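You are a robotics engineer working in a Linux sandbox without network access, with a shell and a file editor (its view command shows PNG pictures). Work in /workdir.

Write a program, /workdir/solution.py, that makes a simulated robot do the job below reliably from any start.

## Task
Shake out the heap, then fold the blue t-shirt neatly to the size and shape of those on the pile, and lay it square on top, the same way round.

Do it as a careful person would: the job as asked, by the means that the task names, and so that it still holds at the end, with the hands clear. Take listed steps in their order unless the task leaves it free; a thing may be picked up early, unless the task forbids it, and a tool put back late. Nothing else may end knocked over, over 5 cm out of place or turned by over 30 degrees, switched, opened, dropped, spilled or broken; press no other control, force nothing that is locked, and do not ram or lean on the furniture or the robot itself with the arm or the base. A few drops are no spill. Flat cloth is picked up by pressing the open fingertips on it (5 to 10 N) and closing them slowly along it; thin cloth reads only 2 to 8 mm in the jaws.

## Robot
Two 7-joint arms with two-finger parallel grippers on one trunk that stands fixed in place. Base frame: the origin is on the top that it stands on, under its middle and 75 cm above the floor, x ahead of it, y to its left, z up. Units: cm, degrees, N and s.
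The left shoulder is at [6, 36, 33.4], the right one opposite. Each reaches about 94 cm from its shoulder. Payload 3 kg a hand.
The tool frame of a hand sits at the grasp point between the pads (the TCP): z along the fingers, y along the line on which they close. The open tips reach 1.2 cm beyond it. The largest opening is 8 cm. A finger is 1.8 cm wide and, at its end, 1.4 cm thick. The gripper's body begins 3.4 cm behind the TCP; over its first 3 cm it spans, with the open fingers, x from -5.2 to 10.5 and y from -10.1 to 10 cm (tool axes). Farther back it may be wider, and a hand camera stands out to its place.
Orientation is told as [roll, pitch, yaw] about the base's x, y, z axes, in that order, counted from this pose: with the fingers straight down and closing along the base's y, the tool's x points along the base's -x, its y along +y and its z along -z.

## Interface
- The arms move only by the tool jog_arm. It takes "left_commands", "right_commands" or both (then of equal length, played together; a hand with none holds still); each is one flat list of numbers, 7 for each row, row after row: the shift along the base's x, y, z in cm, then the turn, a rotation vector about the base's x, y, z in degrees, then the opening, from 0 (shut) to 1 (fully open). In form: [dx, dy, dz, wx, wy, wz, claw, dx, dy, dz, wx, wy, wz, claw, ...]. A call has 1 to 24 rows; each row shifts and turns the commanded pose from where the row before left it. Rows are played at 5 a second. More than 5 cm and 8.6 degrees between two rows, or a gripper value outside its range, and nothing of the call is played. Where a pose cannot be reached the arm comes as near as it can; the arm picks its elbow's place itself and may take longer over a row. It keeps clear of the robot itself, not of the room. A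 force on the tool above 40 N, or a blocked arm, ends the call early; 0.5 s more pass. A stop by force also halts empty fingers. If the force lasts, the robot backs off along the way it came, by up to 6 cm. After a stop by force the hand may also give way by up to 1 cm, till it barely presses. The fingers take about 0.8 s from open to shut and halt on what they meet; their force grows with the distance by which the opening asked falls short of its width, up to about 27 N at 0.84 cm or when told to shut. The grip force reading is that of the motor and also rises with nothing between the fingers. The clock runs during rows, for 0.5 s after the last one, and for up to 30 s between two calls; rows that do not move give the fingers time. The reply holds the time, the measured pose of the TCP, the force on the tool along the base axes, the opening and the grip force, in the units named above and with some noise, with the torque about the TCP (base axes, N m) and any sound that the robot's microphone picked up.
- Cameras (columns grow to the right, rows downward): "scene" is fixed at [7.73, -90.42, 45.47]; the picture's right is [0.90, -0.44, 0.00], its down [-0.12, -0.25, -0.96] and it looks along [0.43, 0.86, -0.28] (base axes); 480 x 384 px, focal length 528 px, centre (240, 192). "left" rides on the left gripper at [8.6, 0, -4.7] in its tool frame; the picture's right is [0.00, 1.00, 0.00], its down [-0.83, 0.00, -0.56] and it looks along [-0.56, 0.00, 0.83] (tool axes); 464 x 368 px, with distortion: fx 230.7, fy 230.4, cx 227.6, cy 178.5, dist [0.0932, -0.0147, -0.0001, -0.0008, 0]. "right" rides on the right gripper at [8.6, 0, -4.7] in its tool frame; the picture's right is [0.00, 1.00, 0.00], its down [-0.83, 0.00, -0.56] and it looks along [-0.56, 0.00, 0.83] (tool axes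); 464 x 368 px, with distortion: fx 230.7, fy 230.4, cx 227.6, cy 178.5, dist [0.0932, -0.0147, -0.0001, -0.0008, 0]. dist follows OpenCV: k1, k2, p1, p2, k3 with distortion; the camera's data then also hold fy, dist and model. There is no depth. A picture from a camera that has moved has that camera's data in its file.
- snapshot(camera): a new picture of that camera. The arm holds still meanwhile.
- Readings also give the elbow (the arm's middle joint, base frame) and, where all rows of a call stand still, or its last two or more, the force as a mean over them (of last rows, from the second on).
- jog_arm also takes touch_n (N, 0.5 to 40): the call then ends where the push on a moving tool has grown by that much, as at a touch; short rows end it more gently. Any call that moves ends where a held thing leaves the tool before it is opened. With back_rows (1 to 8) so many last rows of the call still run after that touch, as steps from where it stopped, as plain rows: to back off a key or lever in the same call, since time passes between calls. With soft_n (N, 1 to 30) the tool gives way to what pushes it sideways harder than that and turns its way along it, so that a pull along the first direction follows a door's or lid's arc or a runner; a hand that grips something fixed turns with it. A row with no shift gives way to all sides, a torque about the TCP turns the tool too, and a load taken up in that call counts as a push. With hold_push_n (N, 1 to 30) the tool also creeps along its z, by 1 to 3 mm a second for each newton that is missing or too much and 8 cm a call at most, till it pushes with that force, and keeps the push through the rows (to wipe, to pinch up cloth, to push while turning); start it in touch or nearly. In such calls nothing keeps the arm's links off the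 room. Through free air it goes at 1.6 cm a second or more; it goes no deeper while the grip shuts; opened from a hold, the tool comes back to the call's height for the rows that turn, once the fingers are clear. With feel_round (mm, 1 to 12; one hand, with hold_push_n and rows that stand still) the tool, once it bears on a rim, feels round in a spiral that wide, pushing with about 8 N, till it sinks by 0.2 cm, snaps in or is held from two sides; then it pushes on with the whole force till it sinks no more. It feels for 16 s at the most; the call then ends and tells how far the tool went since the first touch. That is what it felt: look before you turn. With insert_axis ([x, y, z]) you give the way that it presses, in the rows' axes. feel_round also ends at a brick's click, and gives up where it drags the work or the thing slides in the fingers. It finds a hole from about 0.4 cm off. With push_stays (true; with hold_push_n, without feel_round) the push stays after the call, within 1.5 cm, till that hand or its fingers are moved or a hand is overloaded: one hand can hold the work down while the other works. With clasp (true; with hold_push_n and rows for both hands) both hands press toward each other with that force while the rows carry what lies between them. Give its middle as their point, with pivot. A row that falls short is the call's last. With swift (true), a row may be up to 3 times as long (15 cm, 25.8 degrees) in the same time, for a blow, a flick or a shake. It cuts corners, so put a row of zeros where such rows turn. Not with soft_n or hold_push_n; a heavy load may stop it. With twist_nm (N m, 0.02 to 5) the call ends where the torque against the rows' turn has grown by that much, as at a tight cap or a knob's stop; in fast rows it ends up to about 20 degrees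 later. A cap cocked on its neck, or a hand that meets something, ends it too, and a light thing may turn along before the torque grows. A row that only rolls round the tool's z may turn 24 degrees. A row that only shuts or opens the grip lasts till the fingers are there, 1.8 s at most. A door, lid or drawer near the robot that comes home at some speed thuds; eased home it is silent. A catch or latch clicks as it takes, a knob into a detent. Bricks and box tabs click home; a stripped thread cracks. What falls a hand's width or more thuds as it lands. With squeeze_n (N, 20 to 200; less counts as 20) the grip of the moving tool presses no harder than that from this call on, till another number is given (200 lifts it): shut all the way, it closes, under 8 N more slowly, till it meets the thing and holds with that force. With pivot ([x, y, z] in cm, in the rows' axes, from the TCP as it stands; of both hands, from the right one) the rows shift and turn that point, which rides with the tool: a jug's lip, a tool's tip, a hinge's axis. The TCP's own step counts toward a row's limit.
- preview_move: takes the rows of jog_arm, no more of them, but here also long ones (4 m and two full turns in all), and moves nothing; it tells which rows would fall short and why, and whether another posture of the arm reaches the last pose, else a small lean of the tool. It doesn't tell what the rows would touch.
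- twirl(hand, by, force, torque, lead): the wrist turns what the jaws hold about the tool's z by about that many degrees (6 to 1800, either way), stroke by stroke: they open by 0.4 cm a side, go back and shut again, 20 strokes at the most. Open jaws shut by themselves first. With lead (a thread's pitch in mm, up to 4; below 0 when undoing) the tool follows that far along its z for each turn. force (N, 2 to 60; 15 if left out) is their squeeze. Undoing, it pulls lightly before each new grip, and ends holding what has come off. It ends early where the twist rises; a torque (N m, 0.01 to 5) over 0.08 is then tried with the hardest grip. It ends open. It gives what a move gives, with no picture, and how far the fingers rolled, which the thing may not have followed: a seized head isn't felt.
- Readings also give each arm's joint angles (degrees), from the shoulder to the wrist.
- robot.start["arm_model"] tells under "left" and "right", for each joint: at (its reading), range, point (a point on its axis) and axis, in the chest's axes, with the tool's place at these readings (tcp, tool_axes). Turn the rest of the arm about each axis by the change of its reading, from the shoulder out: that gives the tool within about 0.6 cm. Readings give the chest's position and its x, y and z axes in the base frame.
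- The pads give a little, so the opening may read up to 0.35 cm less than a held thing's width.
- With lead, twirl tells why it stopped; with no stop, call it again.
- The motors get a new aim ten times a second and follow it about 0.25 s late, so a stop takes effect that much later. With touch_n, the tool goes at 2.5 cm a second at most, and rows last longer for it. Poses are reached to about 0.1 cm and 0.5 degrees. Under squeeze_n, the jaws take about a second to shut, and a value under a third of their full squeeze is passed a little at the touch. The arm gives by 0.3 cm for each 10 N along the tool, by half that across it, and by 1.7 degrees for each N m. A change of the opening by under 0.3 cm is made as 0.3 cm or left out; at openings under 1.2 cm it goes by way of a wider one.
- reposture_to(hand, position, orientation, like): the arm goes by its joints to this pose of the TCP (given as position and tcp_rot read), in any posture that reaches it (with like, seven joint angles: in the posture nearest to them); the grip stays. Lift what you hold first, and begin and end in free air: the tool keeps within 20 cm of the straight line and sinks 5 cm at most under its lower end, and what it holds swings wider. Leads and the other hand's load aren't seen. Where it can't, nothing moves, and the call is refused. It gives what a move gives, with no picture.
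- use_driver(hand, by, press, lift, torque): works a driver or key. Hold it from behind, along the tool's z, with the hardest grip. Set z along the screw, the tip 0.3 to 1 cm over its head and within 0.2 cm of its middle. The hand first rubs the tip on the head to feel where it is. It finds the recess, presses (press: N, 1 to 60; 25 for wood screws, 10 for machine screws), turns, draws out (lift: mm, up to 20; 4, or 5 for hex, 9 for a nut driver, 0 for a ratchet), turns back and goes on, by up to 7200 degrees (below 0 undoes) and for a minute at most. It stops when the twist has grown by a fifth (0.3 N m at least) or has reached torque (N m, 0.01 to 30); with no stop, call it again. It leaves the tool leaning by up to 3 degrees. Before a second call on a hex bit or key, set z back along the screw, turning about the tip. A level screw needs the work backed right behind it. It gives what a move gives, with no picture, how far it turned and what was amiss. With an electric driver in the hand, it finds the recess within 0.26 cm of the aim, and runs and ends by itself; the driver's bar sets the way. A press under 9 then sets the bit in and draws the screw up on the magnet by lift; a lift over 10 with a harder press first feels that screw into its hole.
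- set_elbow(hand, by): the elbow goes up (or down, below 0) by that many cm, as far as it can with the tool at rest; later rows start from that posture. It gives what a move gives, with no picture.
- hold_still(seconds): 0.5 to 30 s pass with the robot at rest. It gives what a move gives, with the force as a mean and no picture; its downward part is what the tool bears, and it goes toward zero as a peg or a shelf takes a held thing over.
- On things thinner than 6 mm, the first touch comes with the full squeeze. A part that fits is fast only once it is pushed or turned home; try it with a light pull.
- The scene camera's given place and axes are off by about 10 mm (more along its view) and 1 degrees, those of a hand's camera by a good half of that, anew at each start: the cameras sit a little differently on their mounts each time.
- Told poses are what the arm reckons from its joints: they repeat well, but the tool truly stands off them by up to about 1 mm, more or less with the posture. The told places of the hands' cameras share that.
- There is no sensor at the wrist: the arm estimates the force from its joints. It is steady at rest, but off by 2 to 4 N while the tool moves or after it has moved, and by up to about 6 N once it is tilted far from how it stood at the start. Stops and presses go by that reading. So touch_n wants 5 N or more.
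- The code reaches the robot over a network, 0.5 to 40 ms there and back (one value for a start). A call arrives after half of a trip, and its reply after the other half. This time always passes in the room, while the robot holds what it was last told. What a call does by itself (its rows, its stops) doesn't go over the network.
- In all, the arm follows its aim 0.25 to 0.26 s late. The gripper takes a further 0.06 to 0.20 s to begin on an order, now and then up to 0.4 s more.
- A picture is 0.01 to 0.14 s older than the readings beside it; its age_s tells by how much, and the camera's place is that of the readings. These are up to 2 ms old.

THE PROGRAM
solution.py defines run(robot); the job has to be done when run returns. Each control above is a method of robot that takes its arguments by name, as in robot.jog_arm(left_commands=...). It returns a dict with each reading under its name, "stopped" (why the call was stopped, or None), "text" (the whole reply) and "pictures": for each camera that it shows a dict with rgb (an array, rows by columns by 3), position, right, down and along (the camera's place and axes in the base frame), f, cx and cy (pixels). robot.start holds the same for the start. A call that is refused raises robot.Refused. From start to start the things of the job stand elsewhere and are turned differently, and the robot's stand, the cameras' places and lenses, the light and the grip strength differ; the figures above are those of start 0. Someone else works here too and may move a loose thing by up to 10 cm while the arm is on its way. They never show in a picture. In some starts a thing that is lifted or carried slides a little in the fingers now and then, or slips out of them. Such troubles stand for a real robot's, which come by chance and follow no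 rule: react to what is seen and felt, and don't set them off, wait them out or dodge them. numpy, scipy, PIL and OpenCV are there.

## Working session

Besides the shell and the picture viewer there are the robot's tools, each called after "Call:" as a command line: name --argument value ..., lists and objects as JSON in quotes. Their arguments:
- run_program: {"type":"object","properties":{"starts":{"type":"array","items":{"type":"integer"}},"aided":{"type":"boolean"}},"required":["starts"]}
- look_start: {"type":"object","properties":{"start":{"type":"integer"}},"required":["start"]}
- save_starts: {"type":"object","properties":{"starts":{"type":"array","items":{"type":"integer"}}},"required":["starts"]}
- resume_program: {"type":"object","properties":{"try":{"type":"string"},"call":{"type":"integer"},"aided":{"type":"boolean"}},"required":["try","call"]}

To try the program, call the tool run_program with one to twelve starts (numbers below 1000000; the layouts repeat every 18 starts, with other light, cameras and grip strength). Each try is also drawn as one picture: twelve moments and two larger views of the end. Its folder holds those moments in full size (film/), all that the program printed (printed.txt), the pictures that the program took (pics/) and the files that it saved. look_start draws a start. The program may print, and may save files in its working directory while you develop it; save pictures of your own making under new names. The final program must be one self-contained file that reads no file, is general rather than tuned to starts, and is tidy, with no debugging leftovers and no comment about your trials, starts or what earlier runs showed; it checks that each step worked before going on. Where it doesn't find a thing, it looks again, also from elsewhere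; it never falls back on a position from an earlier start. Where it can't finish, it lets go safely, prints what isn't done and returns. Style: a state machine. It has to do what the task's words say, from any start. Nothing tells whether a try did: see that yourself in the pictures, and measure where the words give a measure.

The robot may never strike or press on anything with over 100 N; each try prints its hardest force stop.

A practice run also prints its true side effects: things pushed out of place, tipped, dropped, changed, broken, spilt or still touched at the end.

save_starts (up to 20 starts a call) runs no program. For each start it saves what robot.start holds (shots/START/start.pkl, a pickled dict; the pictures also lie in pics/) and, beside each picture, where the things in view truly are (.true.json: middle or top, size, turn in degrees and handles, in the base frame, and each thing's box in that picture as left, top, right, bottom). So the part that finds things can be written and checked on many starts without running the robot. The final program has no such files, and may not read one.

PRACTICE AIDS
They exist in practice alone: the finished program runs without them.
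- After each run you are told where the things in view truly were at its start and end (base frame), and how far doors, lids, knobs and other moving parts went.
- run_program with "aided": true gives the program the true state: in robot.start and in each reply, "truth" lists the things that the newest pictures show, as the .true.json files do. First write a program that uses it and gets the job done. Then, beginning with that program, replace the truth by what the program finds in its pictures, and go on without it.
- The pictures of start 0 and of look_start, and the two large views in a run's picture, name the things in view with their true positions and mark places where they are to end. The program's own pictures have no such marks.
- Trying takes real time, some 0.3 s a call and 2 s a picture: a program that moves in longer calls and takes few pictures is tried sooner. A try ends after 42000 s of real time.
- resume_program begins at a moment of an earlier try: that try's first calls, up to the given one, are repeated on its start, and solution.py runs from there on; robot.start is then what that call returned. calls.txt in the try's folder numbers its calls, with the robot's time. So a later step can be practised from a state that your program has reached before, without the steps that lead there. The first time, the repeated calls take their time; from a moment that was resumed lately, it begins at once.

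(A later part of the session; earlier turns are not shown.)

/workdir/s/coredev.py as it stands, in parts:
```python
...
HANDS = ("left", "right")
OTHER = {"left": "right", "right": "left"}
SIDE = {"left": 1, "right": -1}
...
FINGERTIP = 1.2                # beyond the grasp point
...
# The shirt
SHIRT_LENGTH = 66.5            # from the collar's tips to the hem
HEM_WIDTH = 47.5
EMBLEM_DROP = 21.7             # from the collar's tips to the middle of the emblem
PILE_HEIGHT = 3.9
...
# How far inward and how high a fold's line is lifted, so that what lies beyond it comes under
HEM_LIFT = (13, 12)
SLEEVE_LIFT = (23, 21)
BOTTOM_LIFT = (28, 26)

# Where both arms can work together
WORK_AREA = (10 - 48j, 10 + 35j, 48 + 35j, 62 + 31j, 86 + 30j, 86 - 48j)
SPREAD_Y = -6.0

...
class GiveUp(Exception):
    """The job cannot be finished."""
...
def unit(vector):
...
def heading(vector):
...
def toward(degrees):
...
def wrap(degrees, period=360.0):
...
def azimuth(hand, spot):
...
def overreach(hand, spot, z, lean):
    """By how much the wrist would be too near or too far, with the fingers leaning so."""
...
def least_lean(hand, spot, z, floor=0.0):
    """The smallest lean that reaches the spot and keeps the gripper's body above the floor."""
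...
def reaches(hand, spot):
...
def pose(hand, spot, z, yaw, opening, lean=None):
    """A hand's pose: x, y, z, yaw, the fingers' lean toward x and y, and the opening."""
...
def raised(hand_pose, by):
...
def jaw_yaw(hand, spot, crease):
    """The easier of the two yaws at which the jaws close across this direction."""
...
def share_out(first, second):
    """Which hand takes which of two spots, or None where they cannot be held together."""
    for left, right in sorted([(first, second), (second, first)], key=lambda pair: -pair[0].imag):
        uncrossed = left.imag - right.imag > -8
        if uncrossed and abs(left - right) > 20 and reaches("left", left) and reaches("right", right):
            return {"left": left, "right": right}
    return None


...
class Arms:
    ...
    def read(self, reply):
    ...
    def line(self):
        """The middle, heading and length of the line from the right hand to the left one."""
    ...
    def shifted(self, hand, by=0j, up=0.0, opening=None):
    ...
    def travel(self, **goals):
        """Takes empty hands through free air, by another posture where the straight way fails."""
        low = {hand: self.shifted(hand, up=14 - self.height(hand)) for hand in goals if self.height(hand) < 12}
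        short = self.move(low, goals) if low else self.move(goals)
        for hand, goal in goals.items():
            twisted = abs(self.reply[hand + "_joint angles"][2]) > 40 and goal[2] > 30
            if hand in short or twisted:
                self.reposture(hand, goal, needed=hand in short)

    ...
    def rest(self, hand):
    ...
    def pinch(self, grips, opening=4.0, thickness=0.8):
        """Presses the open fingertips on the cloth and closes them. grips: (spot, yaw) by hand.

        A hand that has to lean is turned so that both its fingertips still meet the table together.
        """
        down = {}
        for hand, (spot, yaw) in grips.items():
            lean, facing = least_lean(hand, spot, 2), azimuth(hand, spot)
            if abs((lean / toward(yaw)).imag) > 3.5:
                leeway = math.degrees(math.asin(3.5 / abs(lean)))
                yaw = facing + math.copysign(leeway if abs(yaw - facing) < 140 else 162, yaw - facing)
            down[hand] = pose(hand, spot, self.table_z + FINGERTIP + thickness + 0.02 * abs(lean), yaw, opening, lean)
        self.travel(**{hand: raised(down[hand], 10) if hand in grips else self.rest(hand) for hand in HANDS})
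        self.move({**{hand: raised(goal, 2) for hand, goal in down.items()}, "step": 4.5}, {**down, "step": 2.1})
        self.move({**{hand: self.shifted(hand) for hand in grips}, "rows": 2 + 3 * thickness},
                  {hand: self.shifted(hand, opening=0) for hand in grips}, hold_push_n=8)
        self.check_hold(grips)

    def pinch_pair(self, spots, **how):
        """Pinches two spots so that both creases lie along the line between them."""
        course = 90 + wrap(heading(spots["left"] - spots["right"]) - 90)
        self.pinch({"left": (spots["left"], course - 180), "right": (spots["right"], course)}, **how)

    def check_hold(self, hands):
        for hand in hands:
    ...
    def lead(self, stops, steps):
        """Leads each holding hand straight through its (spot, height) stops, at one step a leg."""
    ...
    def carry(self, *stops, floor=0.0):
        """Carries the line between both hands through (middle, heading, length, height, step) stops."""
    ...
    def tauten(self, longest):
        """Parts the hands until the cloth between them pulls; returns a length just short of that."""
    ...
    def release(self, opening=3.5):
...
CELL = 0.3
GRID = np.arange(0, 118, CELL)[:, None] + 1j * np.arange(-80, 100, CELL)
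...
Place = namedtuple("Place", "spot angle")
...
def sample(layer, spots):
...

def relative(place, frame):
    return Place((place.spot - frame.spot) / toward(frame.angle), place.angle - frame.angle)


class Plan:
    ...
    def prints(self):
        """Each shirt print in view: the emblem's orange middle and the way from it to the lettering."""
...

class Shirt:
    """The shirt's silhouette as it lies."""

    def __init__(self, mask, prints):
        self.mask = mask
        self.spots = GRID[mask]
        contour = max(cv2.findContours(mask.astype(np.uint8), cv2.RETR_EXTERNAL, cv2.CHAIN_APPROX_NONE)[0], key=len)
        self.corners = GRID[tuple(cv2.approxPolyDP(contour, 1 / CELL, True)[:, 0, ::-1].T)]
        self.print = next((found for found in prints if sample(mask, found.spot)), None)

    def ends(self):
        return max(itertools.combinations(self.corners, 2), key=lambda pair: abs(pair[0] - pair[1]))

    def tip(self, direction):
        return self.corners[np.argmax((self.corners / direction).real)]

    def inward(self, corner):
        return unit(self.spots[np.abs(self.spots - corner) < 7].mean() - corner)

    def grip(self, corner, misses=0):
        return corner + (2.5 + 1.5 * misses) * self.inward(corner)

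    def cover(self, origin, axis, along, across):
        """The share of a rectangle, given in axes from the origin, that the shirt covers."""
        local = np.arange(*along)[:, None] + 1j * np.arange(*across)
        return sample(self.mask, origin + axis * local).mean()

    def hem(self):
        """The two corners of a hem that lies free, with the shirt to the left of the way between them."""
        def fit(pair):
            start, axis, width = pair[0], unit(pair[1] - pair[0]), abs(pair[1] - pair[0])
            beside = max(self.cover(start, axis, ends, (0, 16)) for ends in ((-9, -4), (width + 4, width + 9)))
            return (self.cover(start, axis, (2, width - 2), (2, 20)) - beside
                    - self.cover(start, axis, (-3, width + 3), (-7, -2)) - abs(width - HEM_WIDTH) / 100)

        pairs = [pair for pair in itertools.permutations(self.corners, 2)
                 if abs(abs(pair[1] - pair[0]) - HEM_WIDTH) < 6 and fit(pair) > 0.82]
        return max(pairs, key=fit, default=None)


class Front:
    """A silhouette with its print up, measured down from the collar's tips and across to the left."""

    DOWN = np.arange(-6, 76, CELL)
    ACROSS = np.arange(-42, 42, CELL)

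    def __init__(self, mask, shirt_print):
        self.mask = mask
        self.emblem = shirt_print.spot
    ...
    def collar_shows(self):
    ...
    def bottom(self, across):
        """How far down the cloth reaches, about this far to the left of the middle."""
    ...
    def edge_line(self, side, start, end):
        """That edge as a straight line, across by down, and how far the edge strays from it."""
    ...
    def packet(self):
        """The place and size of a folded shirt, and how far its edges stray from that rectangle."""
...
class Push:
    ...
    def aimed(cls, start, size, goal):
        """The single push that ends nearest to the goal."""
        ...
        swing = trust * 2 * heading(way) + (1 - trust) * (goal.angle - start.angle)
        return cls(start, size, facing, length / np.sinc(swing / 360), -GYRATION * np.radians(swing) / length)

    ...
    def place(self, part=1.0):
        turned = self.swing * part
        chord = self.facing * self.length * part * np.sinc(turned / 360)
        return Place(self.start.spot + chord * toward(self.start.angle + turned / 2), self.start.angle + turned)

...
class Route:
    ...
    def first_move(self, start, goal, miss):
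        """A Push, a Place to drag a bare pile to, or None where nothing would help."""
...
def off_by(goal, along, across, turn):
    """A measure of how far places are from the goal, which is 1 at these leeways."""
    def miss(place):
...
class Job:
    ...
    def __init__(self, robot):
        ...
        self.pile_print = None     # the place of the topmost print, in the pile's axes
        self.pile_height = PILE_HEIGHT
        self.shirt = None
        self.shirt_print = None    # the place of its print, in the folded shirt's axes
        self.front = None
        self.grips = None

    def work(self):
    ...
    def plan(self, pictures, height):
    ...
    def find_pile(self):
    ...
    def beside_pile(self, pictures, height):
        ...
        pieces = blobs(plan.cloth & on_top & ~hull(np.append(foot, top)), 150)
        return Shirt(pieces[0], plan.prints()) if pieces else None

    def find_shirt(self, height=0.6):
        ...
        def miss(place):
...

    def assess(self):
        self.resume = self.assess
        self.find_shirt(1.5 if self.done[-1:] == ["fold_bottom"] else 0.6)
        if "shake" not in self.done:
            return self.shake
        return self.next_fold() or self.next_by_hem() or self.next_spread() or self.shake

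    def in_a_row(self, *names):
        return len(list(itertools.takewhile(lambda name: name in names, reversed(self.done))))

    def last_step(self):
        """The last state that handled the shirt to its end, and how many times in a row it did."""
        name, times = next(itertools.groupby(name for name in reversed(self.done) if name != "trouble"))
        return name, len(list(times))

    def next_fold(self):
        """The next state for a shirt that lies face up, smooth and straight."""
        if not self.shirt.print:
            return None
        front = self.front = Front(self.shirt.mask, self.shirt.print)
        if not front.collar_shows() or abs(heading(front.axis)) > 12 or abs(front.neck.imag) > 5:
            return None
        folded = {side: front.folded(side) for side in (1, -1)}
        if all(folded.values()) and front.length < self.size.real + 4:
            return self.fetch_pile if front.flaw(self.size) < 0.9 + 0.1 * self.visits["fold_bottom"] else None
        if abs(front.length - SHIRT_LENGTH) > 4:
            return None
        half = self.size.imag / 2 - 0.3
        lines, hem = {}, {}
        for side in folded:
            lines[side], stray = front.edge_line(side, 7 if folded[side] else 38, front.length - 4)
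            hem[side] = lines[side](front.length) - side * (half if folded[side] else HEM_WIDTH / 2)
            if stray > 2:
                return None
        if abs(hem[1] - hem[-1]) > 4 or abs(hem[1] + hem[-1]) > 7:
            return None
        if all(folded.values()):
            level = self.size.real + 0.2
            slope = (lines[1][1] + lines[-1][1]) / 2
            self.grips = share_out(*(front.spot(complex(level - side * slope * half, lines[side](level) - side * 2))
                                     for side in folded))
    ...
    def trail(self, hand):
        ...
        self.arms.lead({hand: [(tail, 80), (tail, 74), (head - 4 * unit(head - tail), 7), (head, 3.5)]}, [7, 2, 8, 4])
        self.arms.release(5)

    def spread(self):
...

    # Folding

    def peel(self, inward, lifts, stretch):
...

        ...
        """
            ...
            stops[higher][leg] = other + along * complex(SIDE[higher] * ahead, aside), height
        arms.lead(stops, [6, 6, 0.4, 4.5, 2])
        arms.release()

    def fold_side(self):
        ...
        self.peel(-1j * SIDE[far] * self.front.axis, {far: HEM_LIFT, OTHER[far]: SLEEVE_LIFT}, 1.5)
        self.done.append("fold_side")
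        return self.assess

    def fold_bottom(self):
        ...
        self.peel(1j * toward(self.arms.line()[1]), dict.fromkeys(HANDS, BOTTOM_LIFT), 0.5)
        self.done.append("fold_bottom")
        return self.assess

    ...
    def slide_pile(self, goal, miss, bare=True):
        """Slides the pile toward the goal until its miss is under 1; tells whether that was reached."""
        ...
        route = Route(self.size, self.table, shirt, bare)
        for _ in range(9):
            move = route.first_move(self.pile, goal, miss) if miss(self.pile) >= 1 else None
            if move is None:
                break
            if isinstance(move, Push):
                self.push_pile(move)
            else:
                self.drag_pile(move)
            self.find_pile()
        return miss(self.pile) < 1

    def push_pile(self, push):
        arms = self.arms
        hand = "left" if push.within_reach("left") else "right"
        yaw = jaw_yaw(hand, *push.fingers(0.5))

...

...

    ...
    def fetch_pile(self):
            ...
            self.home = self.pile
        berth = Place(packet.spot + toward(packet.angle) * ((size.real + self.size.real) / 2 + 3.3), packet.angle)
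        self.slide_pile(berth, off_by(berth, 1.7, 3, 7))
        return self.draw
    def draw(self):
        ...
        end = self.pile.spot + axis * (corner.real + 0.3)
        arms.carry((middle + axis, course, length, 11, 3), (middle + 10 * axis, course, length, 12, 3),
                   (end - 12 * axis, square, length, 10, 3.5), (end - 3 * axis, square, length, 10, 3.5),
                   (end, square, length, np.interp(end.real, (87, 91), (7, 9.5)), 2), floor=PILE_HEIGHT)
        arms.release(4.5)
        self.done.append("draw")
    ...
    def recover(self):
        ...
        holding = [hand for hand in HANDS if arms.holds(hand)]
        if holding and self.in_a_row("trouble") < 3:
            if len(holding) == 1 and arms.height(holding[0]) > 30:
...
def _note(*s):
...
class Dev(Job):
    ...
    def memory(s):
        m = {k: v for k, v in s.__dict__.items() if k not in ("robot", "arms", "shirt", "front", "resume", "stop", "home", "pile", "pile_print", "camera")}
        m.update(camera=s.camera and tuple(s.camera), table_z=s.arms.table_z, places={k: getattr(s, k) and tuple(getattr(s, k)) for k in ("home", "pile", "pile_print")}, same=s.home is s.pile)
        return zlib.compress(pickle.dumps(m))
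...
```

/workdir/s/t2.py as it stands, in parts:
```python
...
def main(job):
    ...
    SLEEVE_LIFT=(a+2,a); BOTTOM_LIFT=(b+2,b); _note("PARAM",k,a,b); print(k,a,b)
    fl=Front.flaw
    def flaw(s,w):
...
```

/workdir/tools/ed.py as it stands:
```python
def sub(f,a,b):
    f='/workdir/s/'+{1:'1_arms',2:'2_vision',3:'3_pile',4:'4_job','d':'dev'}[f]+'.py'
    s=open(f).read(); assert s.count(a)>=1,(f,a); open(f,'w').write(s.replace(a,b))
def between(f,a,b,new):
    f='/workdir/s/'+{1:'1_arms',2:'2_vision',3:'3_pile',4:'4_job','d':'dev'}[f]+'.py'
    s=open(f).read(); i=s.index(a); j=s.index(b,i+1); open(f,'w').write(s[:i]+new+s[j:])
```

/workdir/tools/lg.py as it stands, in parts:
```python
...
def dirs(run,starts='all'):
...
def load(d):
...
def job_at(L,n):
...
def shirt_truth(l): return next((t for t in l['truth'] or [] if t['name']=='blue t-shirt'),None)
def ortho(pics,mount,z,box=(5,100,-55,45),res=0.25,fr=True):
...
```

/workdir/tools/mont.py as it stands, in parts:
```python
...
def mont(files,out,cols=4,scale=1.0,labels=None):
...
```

```bash
cd /workdir && python3 - <<'E'
import sys; sys.path.insert(0,'tools')
from ed import *
# ---- arms
between(1,"        down = {}\n        for hand, (spot, yaw)","    def pinch_pair",'''        down = {}
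        for hand, (spot, yaw) in grips.items():
            lean, facing = least_lean(hand, spot, 2), azimuth(hand, spot)
            turn = np.clip(yaw - facing, -160, 160)
            if abs(turn) < 140 and abs(lean * math.sin(math.radians(turn))) > 4:
                turn = math.copysign(math.degrees(math.asin(4 / abs(lean))), turn)
            z = self.table_z + FINGERTIP + thickness + 0.02 * abs(lean)
            down[hand] = pose(hand, spot, z, facing + turn, opening, lean)
        self.travel(**{hand: raised(down[hand], 10) if hand in grips else self.rest(hand) for hand in HANDS})
        self.move({**{hand: raised(goal, 2) for hand, goal in down.items()}, "step": 4.5}, {**down, "step": 2.1})
        closing = [{hand: self.shifted(hand, opening=width) for hand in grips} for width in (0.7 * opening, 1.5, 0)]
        try:
            self.move({**{hand: self.shifted(hand) for hand in grips}, "rows": 2 + 3 * thickness}, *closing,
                      hold_push_n=7)
        except Trouble:
            self.move({hand: self.shifted(hand, up=0.3, opening=0) for hand in grips}, {"rows": 3})
        self.check_hold(grips)

''')
sub(1,'''            twisted = abs(self.reply[hand + "_joint angles"][2]) > 40 and goal[2] > 30
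''','''            _, raise_angle, roll = self.reply[hand + "_joint angles"][:3]
            twisted = abs(roll) > 70 or goal[2] > 30 and abs(roll * math.sin(math.radians(raise_angle))) > 22
''')
sub(1,"uncrossed = left.imag - right.imag > -8","uncrossed = left.imag - right.imag > -11")
sub(1,"SHIRT_LENGTH = 66.5 ","SHIRT_LENGTH = 67.5 ")
sub(1,"HEM_WIDTH = 47.5","HEM_WIDTH = 48.0")
sub(1,"SPREAD_Y = -6.0","SPREAD_Y = -5.0")
between(1,"HEM_LIFT =","\n# Where both","HEM_LIFT = (22, 14)\nSLEEVE_LIFT = (25, 20)\nBOTTOM_LIFT = (32, 29)\nTAPER = 1.3                    # how much more of each side goes under at the hem than at the shoulder\n")
# ---- vision
between(2,"class Shirt:","class Front:",'''class Shirt:
    """The shirt's silhouette as it lies."""

    def __init__(self, mask, plan):
        self.mask = mask
        self.spots = GRID[mask]
        self.area = len(self.spots) * CELL ** 2
        contour = max(cv2.findContours(mask.astype(np.uint8), cv2.RETR_EXTERNAL, cv2.CHAIN_APPROX_NONE)[0], key=len)
        self.corners = GRID[tuple(cv2.approxPolyDP(contour, 1 / CELL, True)[:, 0, ::-1].T)]
        self.print = next((found for found in plan.prints() if sample(mask, found.spot)), None)
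        self.face_up = np.count_nonzero(mask & (plan.blueness < 0.1)) * CELL ** 2 > 25

    def ends(self):
        return max(itertools.combinations(self.corners, 2), key=lambda pair: abs(pair[0] - pair[1]))

    def length(self):
        return abs(np.subtract(*self.ends()))

    def tip(self, direction):
        return self.corners[np.argmax((self.corners / direction).real)]

    def inward(self, corner):
        return unit(self.spots[np.abs(self.spots - corner) < 8].mean() - corner)

    def grip(self, corner, misses=0):
        """Where to pinch a corner: the farther in, the more pointed it is."""
        angle = np.count_nonzero(np.abs(self.spots - corner) < 14) * CELL ** 2 / (14 ** 2 / 2)
        return corner + (np.interp(math.degrees(angle), (45, 70), (4.2, 2.6)) + 1.5 * misses) * self.inward(corner)

    def cover(self, origin, axis, along, across):
        """The share of a rectangle, given in axes from the origin, that the shirt covers."""
        local = np.arange(*along)[:, None] + 1j * np.arange(*across)
        return sample(self.mask, origin + axis * local).mean()

    def edges(self, shortest, longest):
        """The straight edges as (start, direction, length), with the shirt to their left."""
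        for start, end in itertools.permutations(self.corners, 2):
            axis, length = unit(end - start), abs(end - start)
            if (shortest < length < longest and self.cover(start, axis, (5, length - 5), (1.5, 3)) > 0.93
                    and self.cover(start, axis, (-3, length + 3), (-7, -3)) < 0.03):
                yield start, axis, length

    def free_hem(self):
        """Two grips at the corners of a hem that lies free between straight sides."""
        def fit(edge):
            start, axis, width = edge
            beside = max(self.cover(start, axis, ends, (0, 16)) for ends in ((-9, -4), (width + 4, width + 9)))
            askew = self.print and abs(wrap(heading(-1j * axis) - self.print.angle)) > 30
            return self.cover(start, axis, (2, width - 2), (2, 18)) - beside - abs(width - HEM_WIDTH) / 60 - bool(askew)

        grips = []
        for start, axis, width in sorted((edge for edge in self.edges(42, 53) if fit(edge) > 0.85), key=fit)[::-1]:
            local = np.linspace(0.15, 0.85, 25)[:, None] * width + 1j * np.arange(-5, 5, 0.1)
            edge = local[np.arange(25), sample(self.mask, start + axis * local).argmax(axis=1)]
            axis *= unit(1 + 1j * np.polyfit(edge.real, edge.imag, 1)[0])
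            near = (self.spots - start) / axis
            near = near[near.imag < 10]
            first, second = (near[np.argmin(near.imag + side * near.real)] for side in (1, -1))
            level = 1j * (max(first.imag, second.imag) + 2)
            grips.append((start + axis * (first.real + 1.7 + level), start + axis * (second.real - 1.7 + level)))
        return grips

    def hem_below_print(self):
        """Two grips at the corners that lie farthest below the print of a shirt that is mostly open."""
        if not self.print or self.area < 2000:
            return []
        corners = [self.tip(toward(self.print.angle + side * 40)) for side in (1, -1)]
        return [tuple(map(self.grip, corners))] if 33 < abs(corners[0] - corners[1]) < 53 else []

    def hanging_hem(self, held):
        """Two grips at the ends of the longest edge that slants away from one of two spots that were held."""
        grips = []
        for start, axis, length in sorted(self.edges(27, 52), key=lambda edge: -edge[2]):
            corners = start, start + axis * length
            slant = abs(wrap(heading(axis / (held[0] - held[1])), 180))
            if 30 < slant < 80 and np.abs(np.subtract.outer(corners, held)).min() < 8:
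                grips.append(tuple(map(self.grip, corners)))
        return grips


''')
sub(4,"Shirt(pieces[0], plan.prints())","Shirt(pieces[0], plan)")
# ---- job
between(4,"    def assess","    # Folding",'''    def assess(self):
        self.resume = self.assess
        self.find_shirt(1.5 if self.done[-1:] == ["fold_bottom"] else 0.6)
        if "shake" not in self.done:
            return self.shake
        return self.next_fold() or self.next_by_hem() or self.next_spread() or self.shake

    def misses(self):
        """How many steps in a row have just gone wrong."""
        return len(list(itertools.takewhile(lambda name: name == "trouble", reversed(self.done))))

    def last_step(self):
        """The last step that handled the shirt to its end, and how many times in a row it did."""
        for name, times in itertools.groupby(name for name in reversed(self.done) if name != "trouble"):
            return name, len(list(times))
        return None, 0

    def next_fold(self):
        """The next state for a shirt that lies face up, smooth and straight."""
        if not self.shirt.print or self.misses() >= 3:
            return None
        front = self.front = Front(self.shirt.mask, self.shirt.print)
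        if not front.collar_shows() or abs(heading(front.axis)) > 12:
            return None
        folded = {side: front.folded(side) for side in (1, -1)}
        if all(folded.values()) and front.length < self.size.real + 4:
            return self.fetch_pile if front.flaw(self.size) < 0.9 + 0.1 * self.visits["fold_bottom"] else None
        if abs(front.length - SHIRT_LENGTH) > 3.5:
            return None
        half = self.size.imag / 2 - 0.3
        lines, middle = {}, {}
        for side in folded:
            lines[side], stray = front.edge_line(side, 7 if folded[side] else 38, front.length - 4)
            middle[side] = lines[side](front.length) - side * (half - TAPER if folded[side] else HEM_WIDTH / 2)
            if stray > 2:
                return None
        if abs(middle[1] - middle[-1]) > 4 or abs(middle[1] + middle[-1]) > 7:
            return None
        if all(folded.values()):
            level = self.size.real + 0.8
            slope = (lines[1][1] + lines[-1][1]) / 2
            self.grips = share_out(*(front.spot(complex(level - side * slope * half, lines[side](level) - side * 2))
                                     for side in folded))
            return self.grips and self.fold_bottom
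        side = min((side for side in folded if not folded[side]), key=lambda side: side * front.neck.imag)
        at_shoulder = side * half + (lines[-side](6) + side * half) / 2 * folded[-side]
        at_hem = side * (half - TAPER) + (middle[-side] if folded[-side] else (middle[1] + middle[-1]) / 2)
        far, near = HANDS[::side]
        self.grips = {far: front.spot(complex(front.bottom(at_hem) - 3, at_hem)),
                      near: front.spot(complex(6, at_shoulder))}
        return abs(self.grips[near].imag) < 18.5 and reaches(far, self.grips[far]) and self.fold_side

    def next_by_hem(self):
        """The next state for a shirt whose hem can be made out, unless it was just laid by that."""
        shirt, (name, times) = self.shirt, self.last_step()
        if name not in ("spread", "turn_over", "lay_flat") or times >= 4 or self.misses() >= 3:
            return None
        hems = shirt.free_hem() + shirt.hem_below_print()
        if name == "spread" and np.ptp(shirt.spots.real) < 38:
            hems += shirt.hanging_hem(self.held)
        for hem in hems:
            self.grips = share_out(*(spot + self.misses() * shirt.inward(spot) for spot in hem))
            if self.grips and np.abs(np.subtract.outer(hem, self.held)).min(axis=1).max() > 12:
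                return self.lay_flat
        return None

    def next_spread(self):
        """The next state for a shirt that has two far corners to be spread by."""
        shirt, (name, times) = self.shirt, self.last_step()
        if self.misses() >= 3:
            return None
        if name == "shake" and shirt.length() > 62:
            corners = shirt.ends()
        elif name == "spread" and times < 4:
            lowest = shirt.tip(1)
            held = [shirt.tip(toward(angle)) for angle in (125, -125)]
            corners = lowest, max(held, key=lambda corner: abs(corner - lowest))
        elif name == "lay_flat" and np.ptp(shirt.spots.imag) > 50 and np.ptp(shirt.spots.real) > 58:
            sleeves = shirt.spots[np.abs(shirt.spots.real - shirt.spots.real.min() - 21) < 1]
            corners = sleeves[np.argmax(sleeves.imag)], sleeves[np.argmin(sleeves.imag)]
        else:
            return None
        self.grips = share_out(*(shirt.grip(corner, self.misses()) for corner in corners))
        if not self.grips:
            return None
        flips = ((shirt.spots.mean() - self.grips["right"]) / (self.grips["left"] - self.grips["right"])).imag > 0
        return self.turn_over if name != "shake" and shirt.face_up == flips else self.spread

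    # Opening the shirt out

    def let_go(self, step, opening):
        self.held = [self.arms.spot(hand) for hand in HANDS]
        self.arms.release(opening)
        self.done.append(step)
        return self.assess

    def shake(self):
        """Lifts the shirt clear by one hand, shakes it and trails it out, which bares its lowest corner.

        It counts as shaken out once it has hung from such a corner; until then it is only loosened.
        """
        arms, shirt = self.arms, self.shirt
        middle = shirt.spots.mean()
        corners = sorted(shirt.corners, key=lambda corner: -abs(corner - middle))
        trailed = self.last_step()[0] in ("loosen", "shake")
        if trailed:
            corners.insert(0, min(shirt.ends(), key=np.real))
        options = [(hand, corner) for corner in corners for hand in ("right", "left")
                   if reaches(hand, shirt.grip(corner))]
        if not options:
            raise GiveUp("the shirt is out of reach")
        hand, corner = options[2 * (self.misses() // 2) % len(options)]
        spot = shirt.grip(corner, self.misses() % 2)
        arms.pinch({hand: (spot, jaw_yaw(hand, spot, shirt.inward(corner)))}, 5, 1.1 if trailed else 1.6)
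        self.trail(hand)
        return self.let_go("shake" if trailed and shirt.length() > 56 else "loosen", 5)

    def trail(self, hand):
        arms = self.arms
        above, tail, head = (complex(x, y * SIDE[hand]) for x, y in ((44, 6), (24, -17), (77, 30)))
        shakes = [(above - 5 * way, 81 + 4 * way) for way in (-1, 1, -1, 1)]
        lift = [((arms.spot(hand) + above) / 2, max(40, arms.height(hand))), (above, 84)]
        arms.lead({hand: lift + shakes}, [10, 10, 14, 14, 14, 14])
        arms.lead({hand: [(tail, 80), (tail, 74), (head - 4 * unit(head - tail), 7), (head, 3.5)]}, [7, 2, 8, 4])

    def hold_up(self):
        """Lifts the shirt by two corners and draws it taut; returns the distance between the hands."""
        arms = self.arms
        arms.pinch_pair(self.grips, opening=5, thickness=1.1)
        middle, course, length = arms.line()
        length = min(length - 2, 68)
        arms.carry((middle, course, length, 18, 8), (complex(60, SPREAD_Y), 90, length, 60, 10))
        return arms.tauten(77)

    def spread(self):
        """Holds the shirt up by two corners and lays it down toward the robot."""
        length = self.hold_up()
        end = 37 if self.last_step()[0] == "shake" else 31
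        self.arms.carry(*((complex(x, SPREAD_Y), 90, length, height, step)
                          for x, height, step in ((85, 57, 8), (85, 54, 2), (end + 4, 8, 7), (end, 4.5, 4))))
        return self.let_go("spread", 5)

    def turn_over(self):
        """Holds the shirt up by its sleeves and sets the hem down end on, so that the hands change sides."""
        length = min(self.hold_up(), 57)
        self.arms.carry((54 - 8j, 70, length, 59, 9), (50 - 12j, 0, length, 56, 8), (50 - 12j, 0, length, 53, 1),
                        (50 + 14j, 0, length, 28, 6), (50 + 14j, 0, length, 8, 6))
        return self.let_go("turn_over", 5)

    def lay_flat(self):
        """Lets the shirt hang by its hem and lays it out with the collar toward the robot."""
        arms = self.arms
        arms.pinch_pair(self.grips)
        middle, course, length = arms.line()
        arms.carry(((middle + 45) / 2, (course + 90) / 2, length, 35, 10), (34, 90, length, 69, 10))
        if length < HEM_WIDTH - 5:
            length = arms.tauten(HEM_WIDTH - 3)
        arms.carry(*((x, 90, length, height, step) for x, height, step in
                     ((12.5, 68, 5.5), (13, 66.5, 1), (18.5, 62, 4), (73, 7, 7), (78.5, 2.5, 4))))
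        return self.let_go("lay_flat", 3.5)

''')
sub(4,"""        arms.lead(stops, [6, 6, 0.4, 4.5, 2])
        arms.release()
""","""        arms.lead(stops, [6, 6, 0.4, 4.5, 2])
""")
sub(4,"""        self.done.append("fold_side")
        return self.assess""","""        return self.let_go("fold_side", 3.5)""")
sub(4,"""        self.done.append("fold_bottom")
        return self.assess""","""        return self.let_go("fold_bottom", 3.5)""")
sub(4,"        self.grips = None\n","        self.grips = None          # where the next step takes hold\n        self.held = None           # where the last one let go\n")
sub(4,"        self.pile_height = PILE_HEIGHT\n","        self.pile_height = PILE_HEIGHT\n        self.foot_twist = 0.0      # how the lowest shirt, which the fingers push, is turned against the pile\n")
between(4,"        for _ in range(9):","    def push_pile",'''        for _ in range(9):
            if miss(self.pile) < 1:
                break
            move = route.first_move(turned(self.pile, self.foot_twist), turned(goal, self.foot_twist),
                                    lambda foot: miss(turned(foot, -self.foot_twist)))
            if move is None:
                break
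            pushing = isinstance(move, Push)
            (self.push_pile if pushing else self.drag_pile)(move)
            self.find_pile()
            if pushing and move.length > 5:
                self.foot_twist += 0.8 * (np.clip(move.place().angle - self.pile.angle, -5, 5) - self.foot_twist)
        return miss(self.pile) < 1

''')
sub(2,"def relative(","def turned(place, by):\n    return Place(place.spot, place.angle + by)\n\n\ndef relative(")
sub(3,"turned = self.swing * part","swing = self.swing * part")
sub(3,"np.sinc(turned / 360)","np.sinc(swing / 360)")
sub(3,"self.start.angle + turned / 2), self.start.angle + turned)","self.start.angle + swing / 2), self.start.angle + swing)")
sub(4,"/ 2 + 3.3), packet.angle)\n        self.slide_pile(berth, off_by(berth, 1.7, 3, 7))","/ 2 + 3), packet.angle)\n        self.slide_pile(berth, off_by(berth, 1.7, 3, 7))")
between(4,"        arms.carry((middle + axis, course","        arms.release(4.5)",'''        arms.carry((middle - 3 * axis, course, length, 11, 4), (middle - 2 * axis, course, length, 18, 4),
                   (end - 17 * axis, square, length, 20, 3.5), (end - 7 * axis, square, length, 19, 3),
                   (end - 2 * axis, square, length, 12, 3), (end, square, length, np.interp(end.real, (87, 91), (7, 9.5)), 2),
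                   floor=PILE_HEIGHT)
''')
between(4,"        if holding and self.in_a_row","        arms.release(5)\n        return self.resume",'''        if holding and self.misses() < 3:
            if len(holding) == 1 and arms.height(holding[0]) > 30:
                empty = OTHER[holding[0]]
                arms.travel(**{empty: arms.rest(empty)})
                self.trail(holding[0])
                self.done.append("shake")
            else:
                arms.lead({hand: [(arms.spot(hand), min(arms.height(hand), 8))] for hand in holding}, [4])
''')
sub('d','"pile_print", "camera")','"pile_print", "camera", "shirt_print")')
sub('d','("home", "pile", "pile_print")}','("home", "pile", "pile_print", "shirt_print")}')
s=open('s/t2.py').read()
s=s[:s.index("    a,b={")]+'''    SLEEVE_LIFT,BOTTOM_LIFT=[((25,20),(32,29)),((23,17),(34,29)),((25,20),(31,28))][k%3] if k<12 else ((23,17),(32,29)); _note("PARAM",k,SLEEVE_LIFT,BOTTOM_LIFT); print(k,SLEEVE_LIFT,BOTTOM_LIFT)
'''+s[s.index("    fl=Front"):]
open('s/t2.py','w').write(s.replace("t>420","t>480"))
E
cat > tools/redo.py <<'E'
"""redo.py runs : replays every assess offline with the present code and draws the decision"""
import sys; sys.path.insert(0,'/workdir/tools')
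from lg import *
ims=[];labs=[]; only=sys.argv[2].split(',') if len(sys.argv)>2 else None
for r in sys.argv[1].split(','):
  for d in dirs(r):
    L=load(d)
    for i,l in enumerate(L):
        if l.get('enter')=='assess' and i+2<len(L) and 'pic' in L[i+2]:
            j=job_at(L,l['n']); P=[L[i+1]['pic'],L[i+2]['pic']]; j.overview=lambda y=0:P
            nm=j.last_step()[0]
            if only and nm not in only: continue
            if j.held is None and nm:
                j.find_shirt(); j.held=[j.shirt.tip(toward(a)) for a in ((125,-125) if nm=='spread' else (40,-40))]
            s=j.assess()
            im,px=ortho(P,j.camera.mount,j.arms.table_z+0.6,(5,100,-50,45),0.5)
            t=shirt_truth(L[i+1])
            if t:
                for c,col in zip(t['own_corners']+[t['neck']],[(0,255,255)]*2+[(255,0,255)]*2+[(255,255,255)]): cv2.circle(im,px(complex(*c[:2])),2,col,-1)
            if s.__name__!='shake':
                for h,g in j.grips.items(): cv2.drawMarker(im,px(g),(0,0,255) if h=='right' else (0,255,0),1,7,1)
            ims.append(im); labs.append(f"{d.split('start')[1]}#{L[i+2]['n']}>{s.__name__} {np.ptp(j.shirt.spots.real):.0f}")
mont(ims,'/workdir/view/a.png',9,1,labs)
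E
python3 tools/redo.py 027,028 spread,lay_flat; python3 -c "
import sys; sys.path.insert(0,'tools')
from lg import *
for h,s,z in (('left',78.5-12j,56),('right',21.5-12j,56),('right',31-38j,4.5),('left',85+33j,57),('left',85+20j,57)): l=least_lean(h,s,z); print(rr(l),overreach(h,s,z,l))"
```

```text
(50.0, -33.1) 0.0
(0.0, 0.0) 0.0
(-23.9, 1.9) 0.0
(36.0, -1.4) 0.0
(39.2, -7.9) 0.0
```

View /workdir/view/a.png

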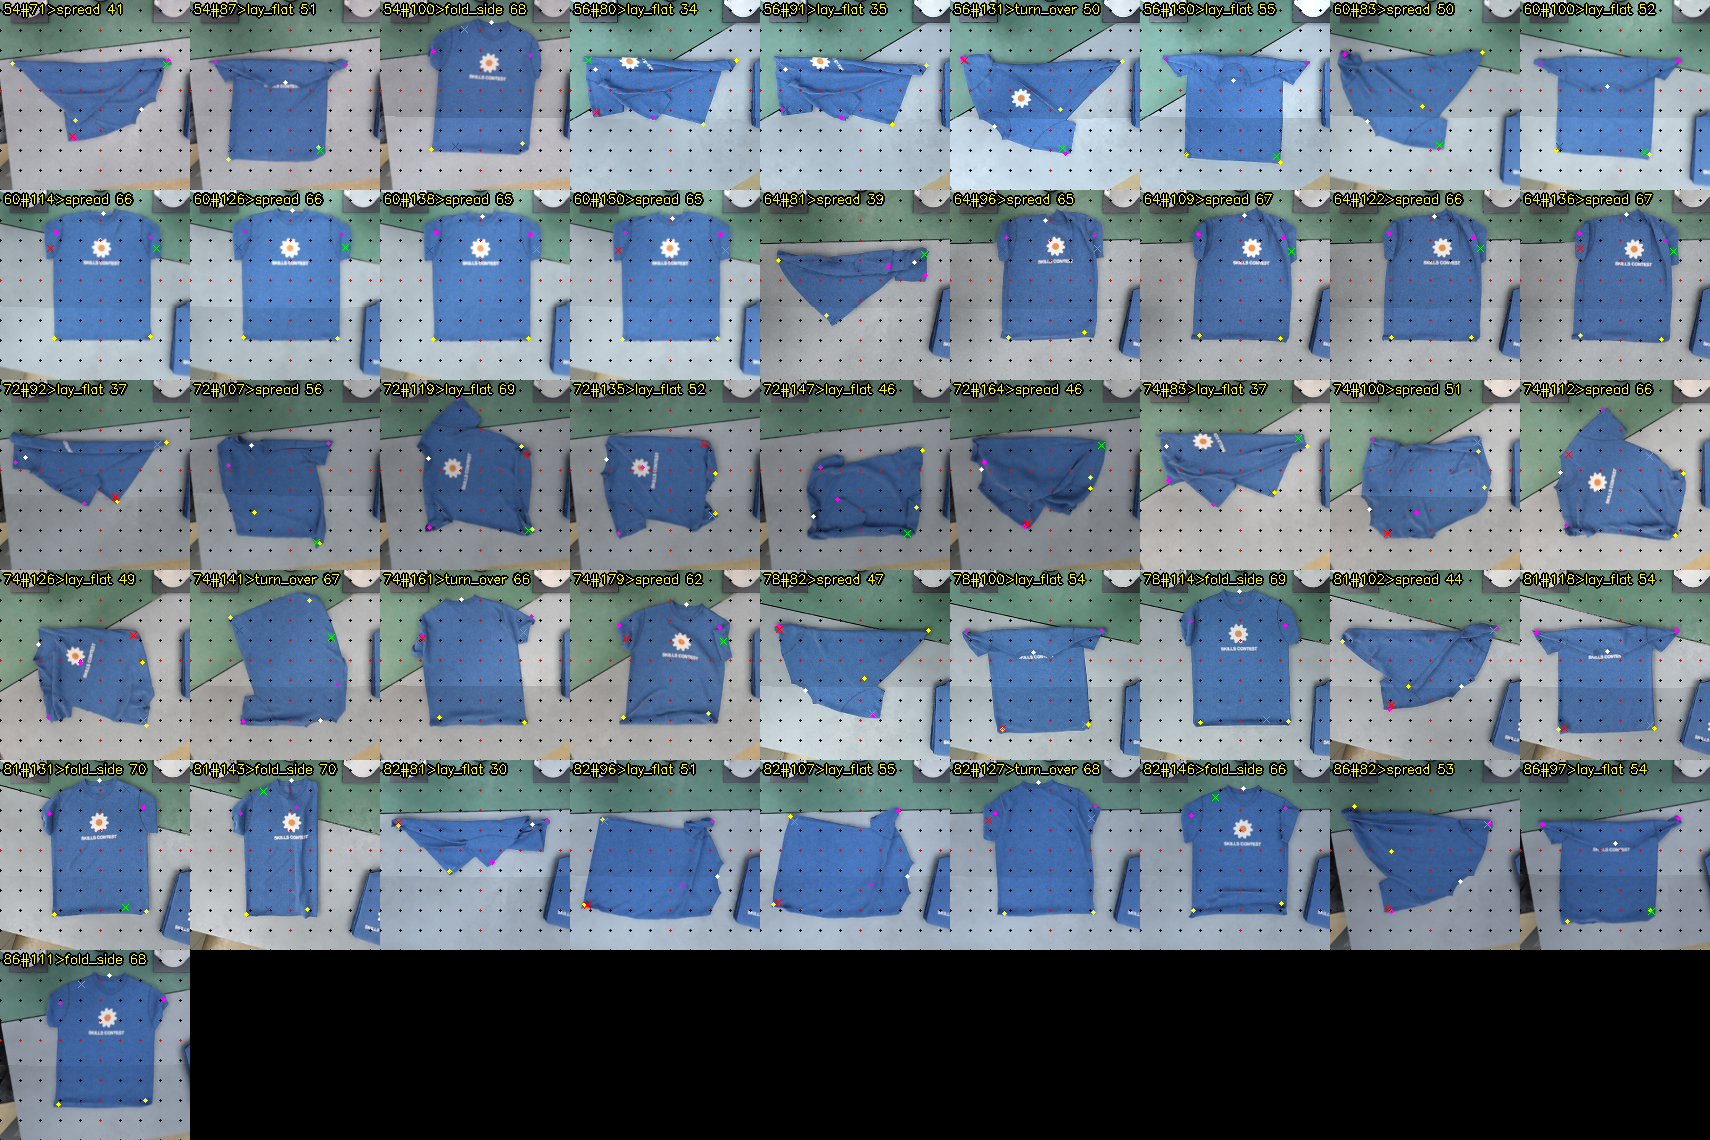

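```bash
cd /workdir && python3 - <<'E'
import sys; sys.path.insert(0,'tools')
from ed import *
sub(4,"np.ptp(shirt.spots.real) < 38","np.ptp(shirt.spots.real) < 40")
sub(2,"if 30 < slant < 80 and","if 30 < slant < 70 and")
sub(2,"(1.5, 3)) > 0.93","(2.5, 4)) > 0.93")
E
python3 tools/redo.py 027 spread >/dev/null; python3 tools/mk.py t2.py; python3 -m pyflakes s/core.py 2>&1 | head; grep -n "in_a_row" s/[1-4]*.py; cat s/t2.py | tail -12
```

```text
python3.13: No module named pyflakes
LAY={0: [44.9, -18.4], 1: [49.2, -16.3], 2: [69.5, -29.2], 3: [53.1, -15.0], 4: [50.7, -16.8], 5: [49.3, -17.3], 6: [41.2, -31.9], 7: [49.0, -18.4], 8: [44.4, -24.8], 9: [36.6, -38.3], 10: [46.4, -23.6], 11: [36.4, -35.2], 12: [41.3, -27.6], 13: [50.8, -18.2], 14: [51.2, -16.8], 15: [43.8, -24.6], 16: [48.9, -17.1], 17: [51.0, -20.7]}
def main(job):
    global SLEEVE_LIFT,BOTTOM_LIFT
    c=next((t["centre"] for t in job.robot.start.get("truth",[]) if t["name"]=="blue t-shirt"),[0,0])
    k=min(LAY,key=lambda k:abs(complex(*LAY[k])-complex(*c[:2])))
    SLEEVE_LIFT,BOTTOM_LIFT=[((25,20),(32,29)),((23,17),(34,29)),((25,20),(31,28))][k%3] if k<12 else ((23,17),(32,29)); _note("PARAM",k,SLEEVE_LIFT,BOTTOM_LIFT); print(k,SLEEVE_LIFT,BOTTOM_LIFT)
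    fl=Front.flaw
    def flaw(s,w):
        v=fl(s,w); _note("FLAW",_r(v,2),_r(s.packet())); return v/2.2
    Front.flaw=flaw
    job.stop=lambda j,n:j.robot.t>250 and n in("shake","spread") or j.robot.t>480 or j.visits["recover"]>=5
    job.work()
```

Call:
run_program --starts '[90,92,96,97,100,101]' --aided true

```text
start 90: the program ran to its end; ended at 461 s after 238 calls; force stops 0; side effects: none; picture: runs/029_start90/film.png
truly, at the start (base frame, cm): blue t-shirt middle [44.9, -18.4, 3.8], its own corners (two of the hem, then the upper outer ends) [[35.6, -20.3, -0.1], [45.7, -16.4, -0.4], [38.4, -31.9, 0.6], [37.3, -13.3, -0.5]], the middle of its top edge [56.2, -20.3, -0.1], 12% lying open
truly, at the end (base frame, cm): blue t-shirt middle [38.0, -1.6, 0.9], its own corners (two of the hem, then the upper outer ends) [[29.5, -19.6, 2.2], [31.0, 11.3, 1.0], [29.7, 2.2, -0.5], [30.2, 1.3, 2.0]], the middle of its top edge [19.9, -2.3, -0.4], 31% lying open
0 (25, 20) (32, 29)
t=460 loosen shake spread lay_flat turn_over loosen shake spread lay_flat lay_flat turn_over lay_flat fold_side fold_side fold_bottom

start 92: the program ran to its end; ended at 369 s after 196 calls; force stops 0; side effects: shirts was pushed out of place; picture: runs/029_start92/film.png
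truly, at the start (base frame, cm): blue t-shirt middle [69.5, -29.2, 4.1], its own corners (two of the hem, then the upper outer ends) [[61.9, -34.7, 0.1], [69.5, -27.0, -0.2], [69.1, -44.1, 0.8], [60.5, -27.6, -0.2]], the middle of its top edge [80.6, -26.3, 0.2], 12% lying open; folded blue t-shirt middle [59.7, 33.6, 2.6], turned 141.0 degrees; folded blue t-shirt middle [58.8, 34.3, 0.6], turned 139.0 degrees
truly, at the end (base frame, cm): blue t-shirt middle [57.2, -0.2, 0.6], its own corners (two of the hem, then the upper outer ends) [[46.4, 19.6, -0.1], [24.2, 2.3, -0.2], [60.9, -24.6, -0.1], [74.6, 22.2, 0.4]], the middle of its top edge [77.3, -15.5, 0.1], 72% lying open
2 (25, 20) (31, 28)
t=368 loosen loosen shake spread spread loosen shake spread lay_flat lay_flat lay_flat

start 96: the program ran to its end; ended at 272 s after 156 calls; force stops 0; side effects: shirts was pushed out of place; picture: runs/029_start96/film.png
truly, at the start (base frame, cm): blue t-shirt middle [41.2, -31.9, 4.9], its own corners (two of the hem, then the upper outer ends) [[48.5, -37.5, -0.3], [46.4, -35.2, -0.3], [50.9, -29.0, 2.1], [49.7, -29.5, -0.3]], the middle of its top edge [38.5, -30.3, 8.3], 10% lying open
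truly, at the end (base frame, cm): blue t-shirt middle [54.0, -8.3, 0.3], its own corners (two of the hem, then the upper outer ends) [[79.7, 25.6, -0.2], [71.9, -17.4, -0.3], [45.4, -29.7, 0.0], [30.7, 14.2, -0.1]], the middle of its top edge [28.1, -21.8, -0.1], 74% lying open
6 (25, 20) (32, 29)
t=270 loosen trouble trouble loosen shake trouble spread spread lay_flat

start 97: the program ran to its end; ended at 343 s after 221 calls; force stops 0; side effects: shirts was pushed out of place; picture: runs/029_start97/film.png
truly, at the start (base frame, cm): blue t-shirt middle [49.0, -18.4, 4.5], its own corners (two of the hem, then the upper outer ends) [[57.6, -21.6, -0.7], [54.9, -20.0, -0.7], [57.3, -12.8, 1.7], [56.3, -13.6, -0.7]], the middle of its top edge [45.9, -17.7, 7.9], 10% lying open
truly, at the end (base frame, cm): blue t-shirt middle [89.6, 44.9, 4.2], its own corners (two of the hem, then the upper outer ends) [[77.7, 42.6, 3.7], [80.5, 53.6, 4.0], [81.1, 53.4, 4.1], [81.3, 39.1, 3.9]], the middle of its top edge [71.1, 50.1, 3.2], 31% lying open
7 (23, 17) (34, 29)
Not done: the shirt is on the pile, but the pile is not back in its place (the pile cannot be slid there).
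t=343 loosen shake spread spread lay_flat fold_side fold_side fold_bottom draw

start 100: the program ran to its end; ended at 500 s after 249 calls; force stops 0; side effects: none; picture: runs/029_start100/film.png
truly, at the start (base frame, cm): blue t-shirt middle [46.4, -23.6, 5.0], its own corners (two of the hem, then the upper outer ends) [[54.8, -27.4, -0.2], [52.2, -25.6, -0.2], [55.1, -18.6, 2.2], [54.0, -19.3, -0.2]], the middle of its top edge [43.4, -22.7, 8.4], 10% lying open
truly, at the end (base frame, cm): blue t-shirt middle [50.5, 9.1, 1.0], its own corners (two of the hem, then the upper outer ends) [[75.3, -11.7, -0.2], [29.1, -11.6, -0.2], [19.6, 13.7, -0.2], [76.9, 12.3, -0.2]], the middle of its top edge [50.6, 19.1, -0.1], 48% lying open; folded blue t-shirt middle [69.3, 47.7, 2.6], turned 77.0 degrees; folded blue t-shirt middle [69.2, 48.0, 0.6], turned 74.0 degrees
10 (23, 17) (34, 29)
t=500 loosen shake spread lay_flat loosen shake spread lay_flat lay_flat turn_over lay_flat turn_over lay_flat turn_over lay_flat turn_over

start 101: the program ran to its end; ended at 264 s after 160 calls; force stops 0; side effects: shirts was pushed out of place; picture: runs/029_start101/film.png
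truly, at the start (base frame, cm): blue t-shirt middle [36.4, -35.2, 5.0], its own corners (two of the hem, then the upper outer ends) [[43.4, -41.2, -0.2], [41.4, -38.8, -0.2], [46.2, -32.8, 2.2], [45.0, -33.2, -0.3]], the middle of its top edge [33.8, -33.5, 8.4], 10% lying open
truly, at the end (base frame, cm): blue t-shirt middle [48.2, -2.3, 1.4], its own corners (two of the hem, then the upper outer ends) [[60.9, -6.5, 0.5], [74.0, -30.6, -0.1], [41.0, -0.8, 1.5], [33.1, 7.2, -0.2]], the middle of its top edge [25.2, 12.4, 0.3], 34% lying open
11 (25, 20) (31, 28)
t=263 loosen shake spread lay_flat turn_over loosen shake
```

```bash
cd /workdir; python3 tools/seq.py 029 90,92,96 0.5; grep -E "TROUBLE|END|FLAW|PUSH|DRAG" runs/029*/notes.txt | sed 's/runs.029_start//; s/.notes.txt//' | cut -c1-150
```

```text
100:END t=500 home=[(69.2, 47.8), -12.6] pile=[(69.2, 47.8), -12.6] size=(36.7, 27.8) zt=-0.29 mount=[[0.12, 0.03, -0.72, 0.08, 0.72, -0.11], [0.12, 0
101:PUSH [(77.0, 22.9), 4.7] -> [(76.9, 27.5), -2.6] off 6.8
101:DRAG [(76.8, 27.0), -2.2] -> [(74.2, 28.5), -2.2]
101:PUSH [(74.5, 28.3), -2.6] -> [(77.2, 47.6), -13.1] off 2.2
101:END t=263 home=[(77.0, 22.9), 4.7] pile=[(77.4, 47.2), -12.0] size=(36.6, 27.8) zt=-0.32 mount=[[0.59, -0.15, -0.96, -0.48, -0.26, 0.05], [0.04, 0
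90:END t=460 home=[(56.6, 55.8), -5.0] pile=[(56.6, 55.8), -5.0] size=(36.6, 28.0) zt=-0.49 mount=[[0.37, 0.52, -0.22, -0.57, 0.54, 0.17], [0.04, -0.0
92:PUSH [(59.6, 33.5), 51.9] -> [(49.3, 54.4), 0.2] off 9.0
92:END t=368 home=[(59.6, 33.5), 51.9] pile=[(50.1, 53.7), -0.8] size=(36.6, 27.8) zt=-0.27 mount=[[0.25, 0.46, -0.2, -0.75, -0.43, -0.44], [0.08, 0.0
96:PUSH [(72.2, 30.7), -26.5] -> [(77.6, 49.4), -5.5] off -4.5
96:TROUBLE shake stopped in row 14 (right hand): the held thing left the tool; the commanded pose is now the measured one
96:TROUBLE shake stopped in row 13 (right hand): the held thing left the tool; the commanded pose is now the measured one
96:TROUBLE spread the right hand holds no cloth
96:END t=270 home=[(72.2, 30.7), -26.5] pile=[(77.0, 49.0), -2.4] size=(36.5, 27.7) zt=-0.43 mount=[[-0.0, 0.18, -0.99, 0.27, 0.16, 0.22], [0.05, 0.03
97:FLAW 1.06 [[(35.2, 1.0), 0.6], (37.6, 28.9), 1.6]
97:PUSH [(62.0, 59.1), -3.3] -> [(68.4, 30.6), 28.6] off -4.5
97:PUSH [(69.8, 30.9), 33.7] -> [(73.1, 23.1), 16.0] off 6.8
97:PUSH [(73.1, 22.6), 19.6] -> [(75.4, 1.4), -3.3] off 3.8
97:PUSH [(75.3, 1.1), 0.7] -> [(79.3, 24.8), -16.1] off 2.2
97:PUSH [(79.7, 24.4), -14.4] -> [(85.3, 43.2), -16.6] off 0.0
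97:PUSH [(85.3, 43.0), -14.8] -> [(86.4, 46.5), -16.7] off 0.0
97:END t=343 home=[(62.0, 59.1), -3.3] pile=[(86.2, 46.3), -14.3] size=(36.8, 28.2) zt=-0.79 mount=[[0.77, 0.51, -0.41, -0.21, 1.17, 0.05], [0.12, 0.0
```

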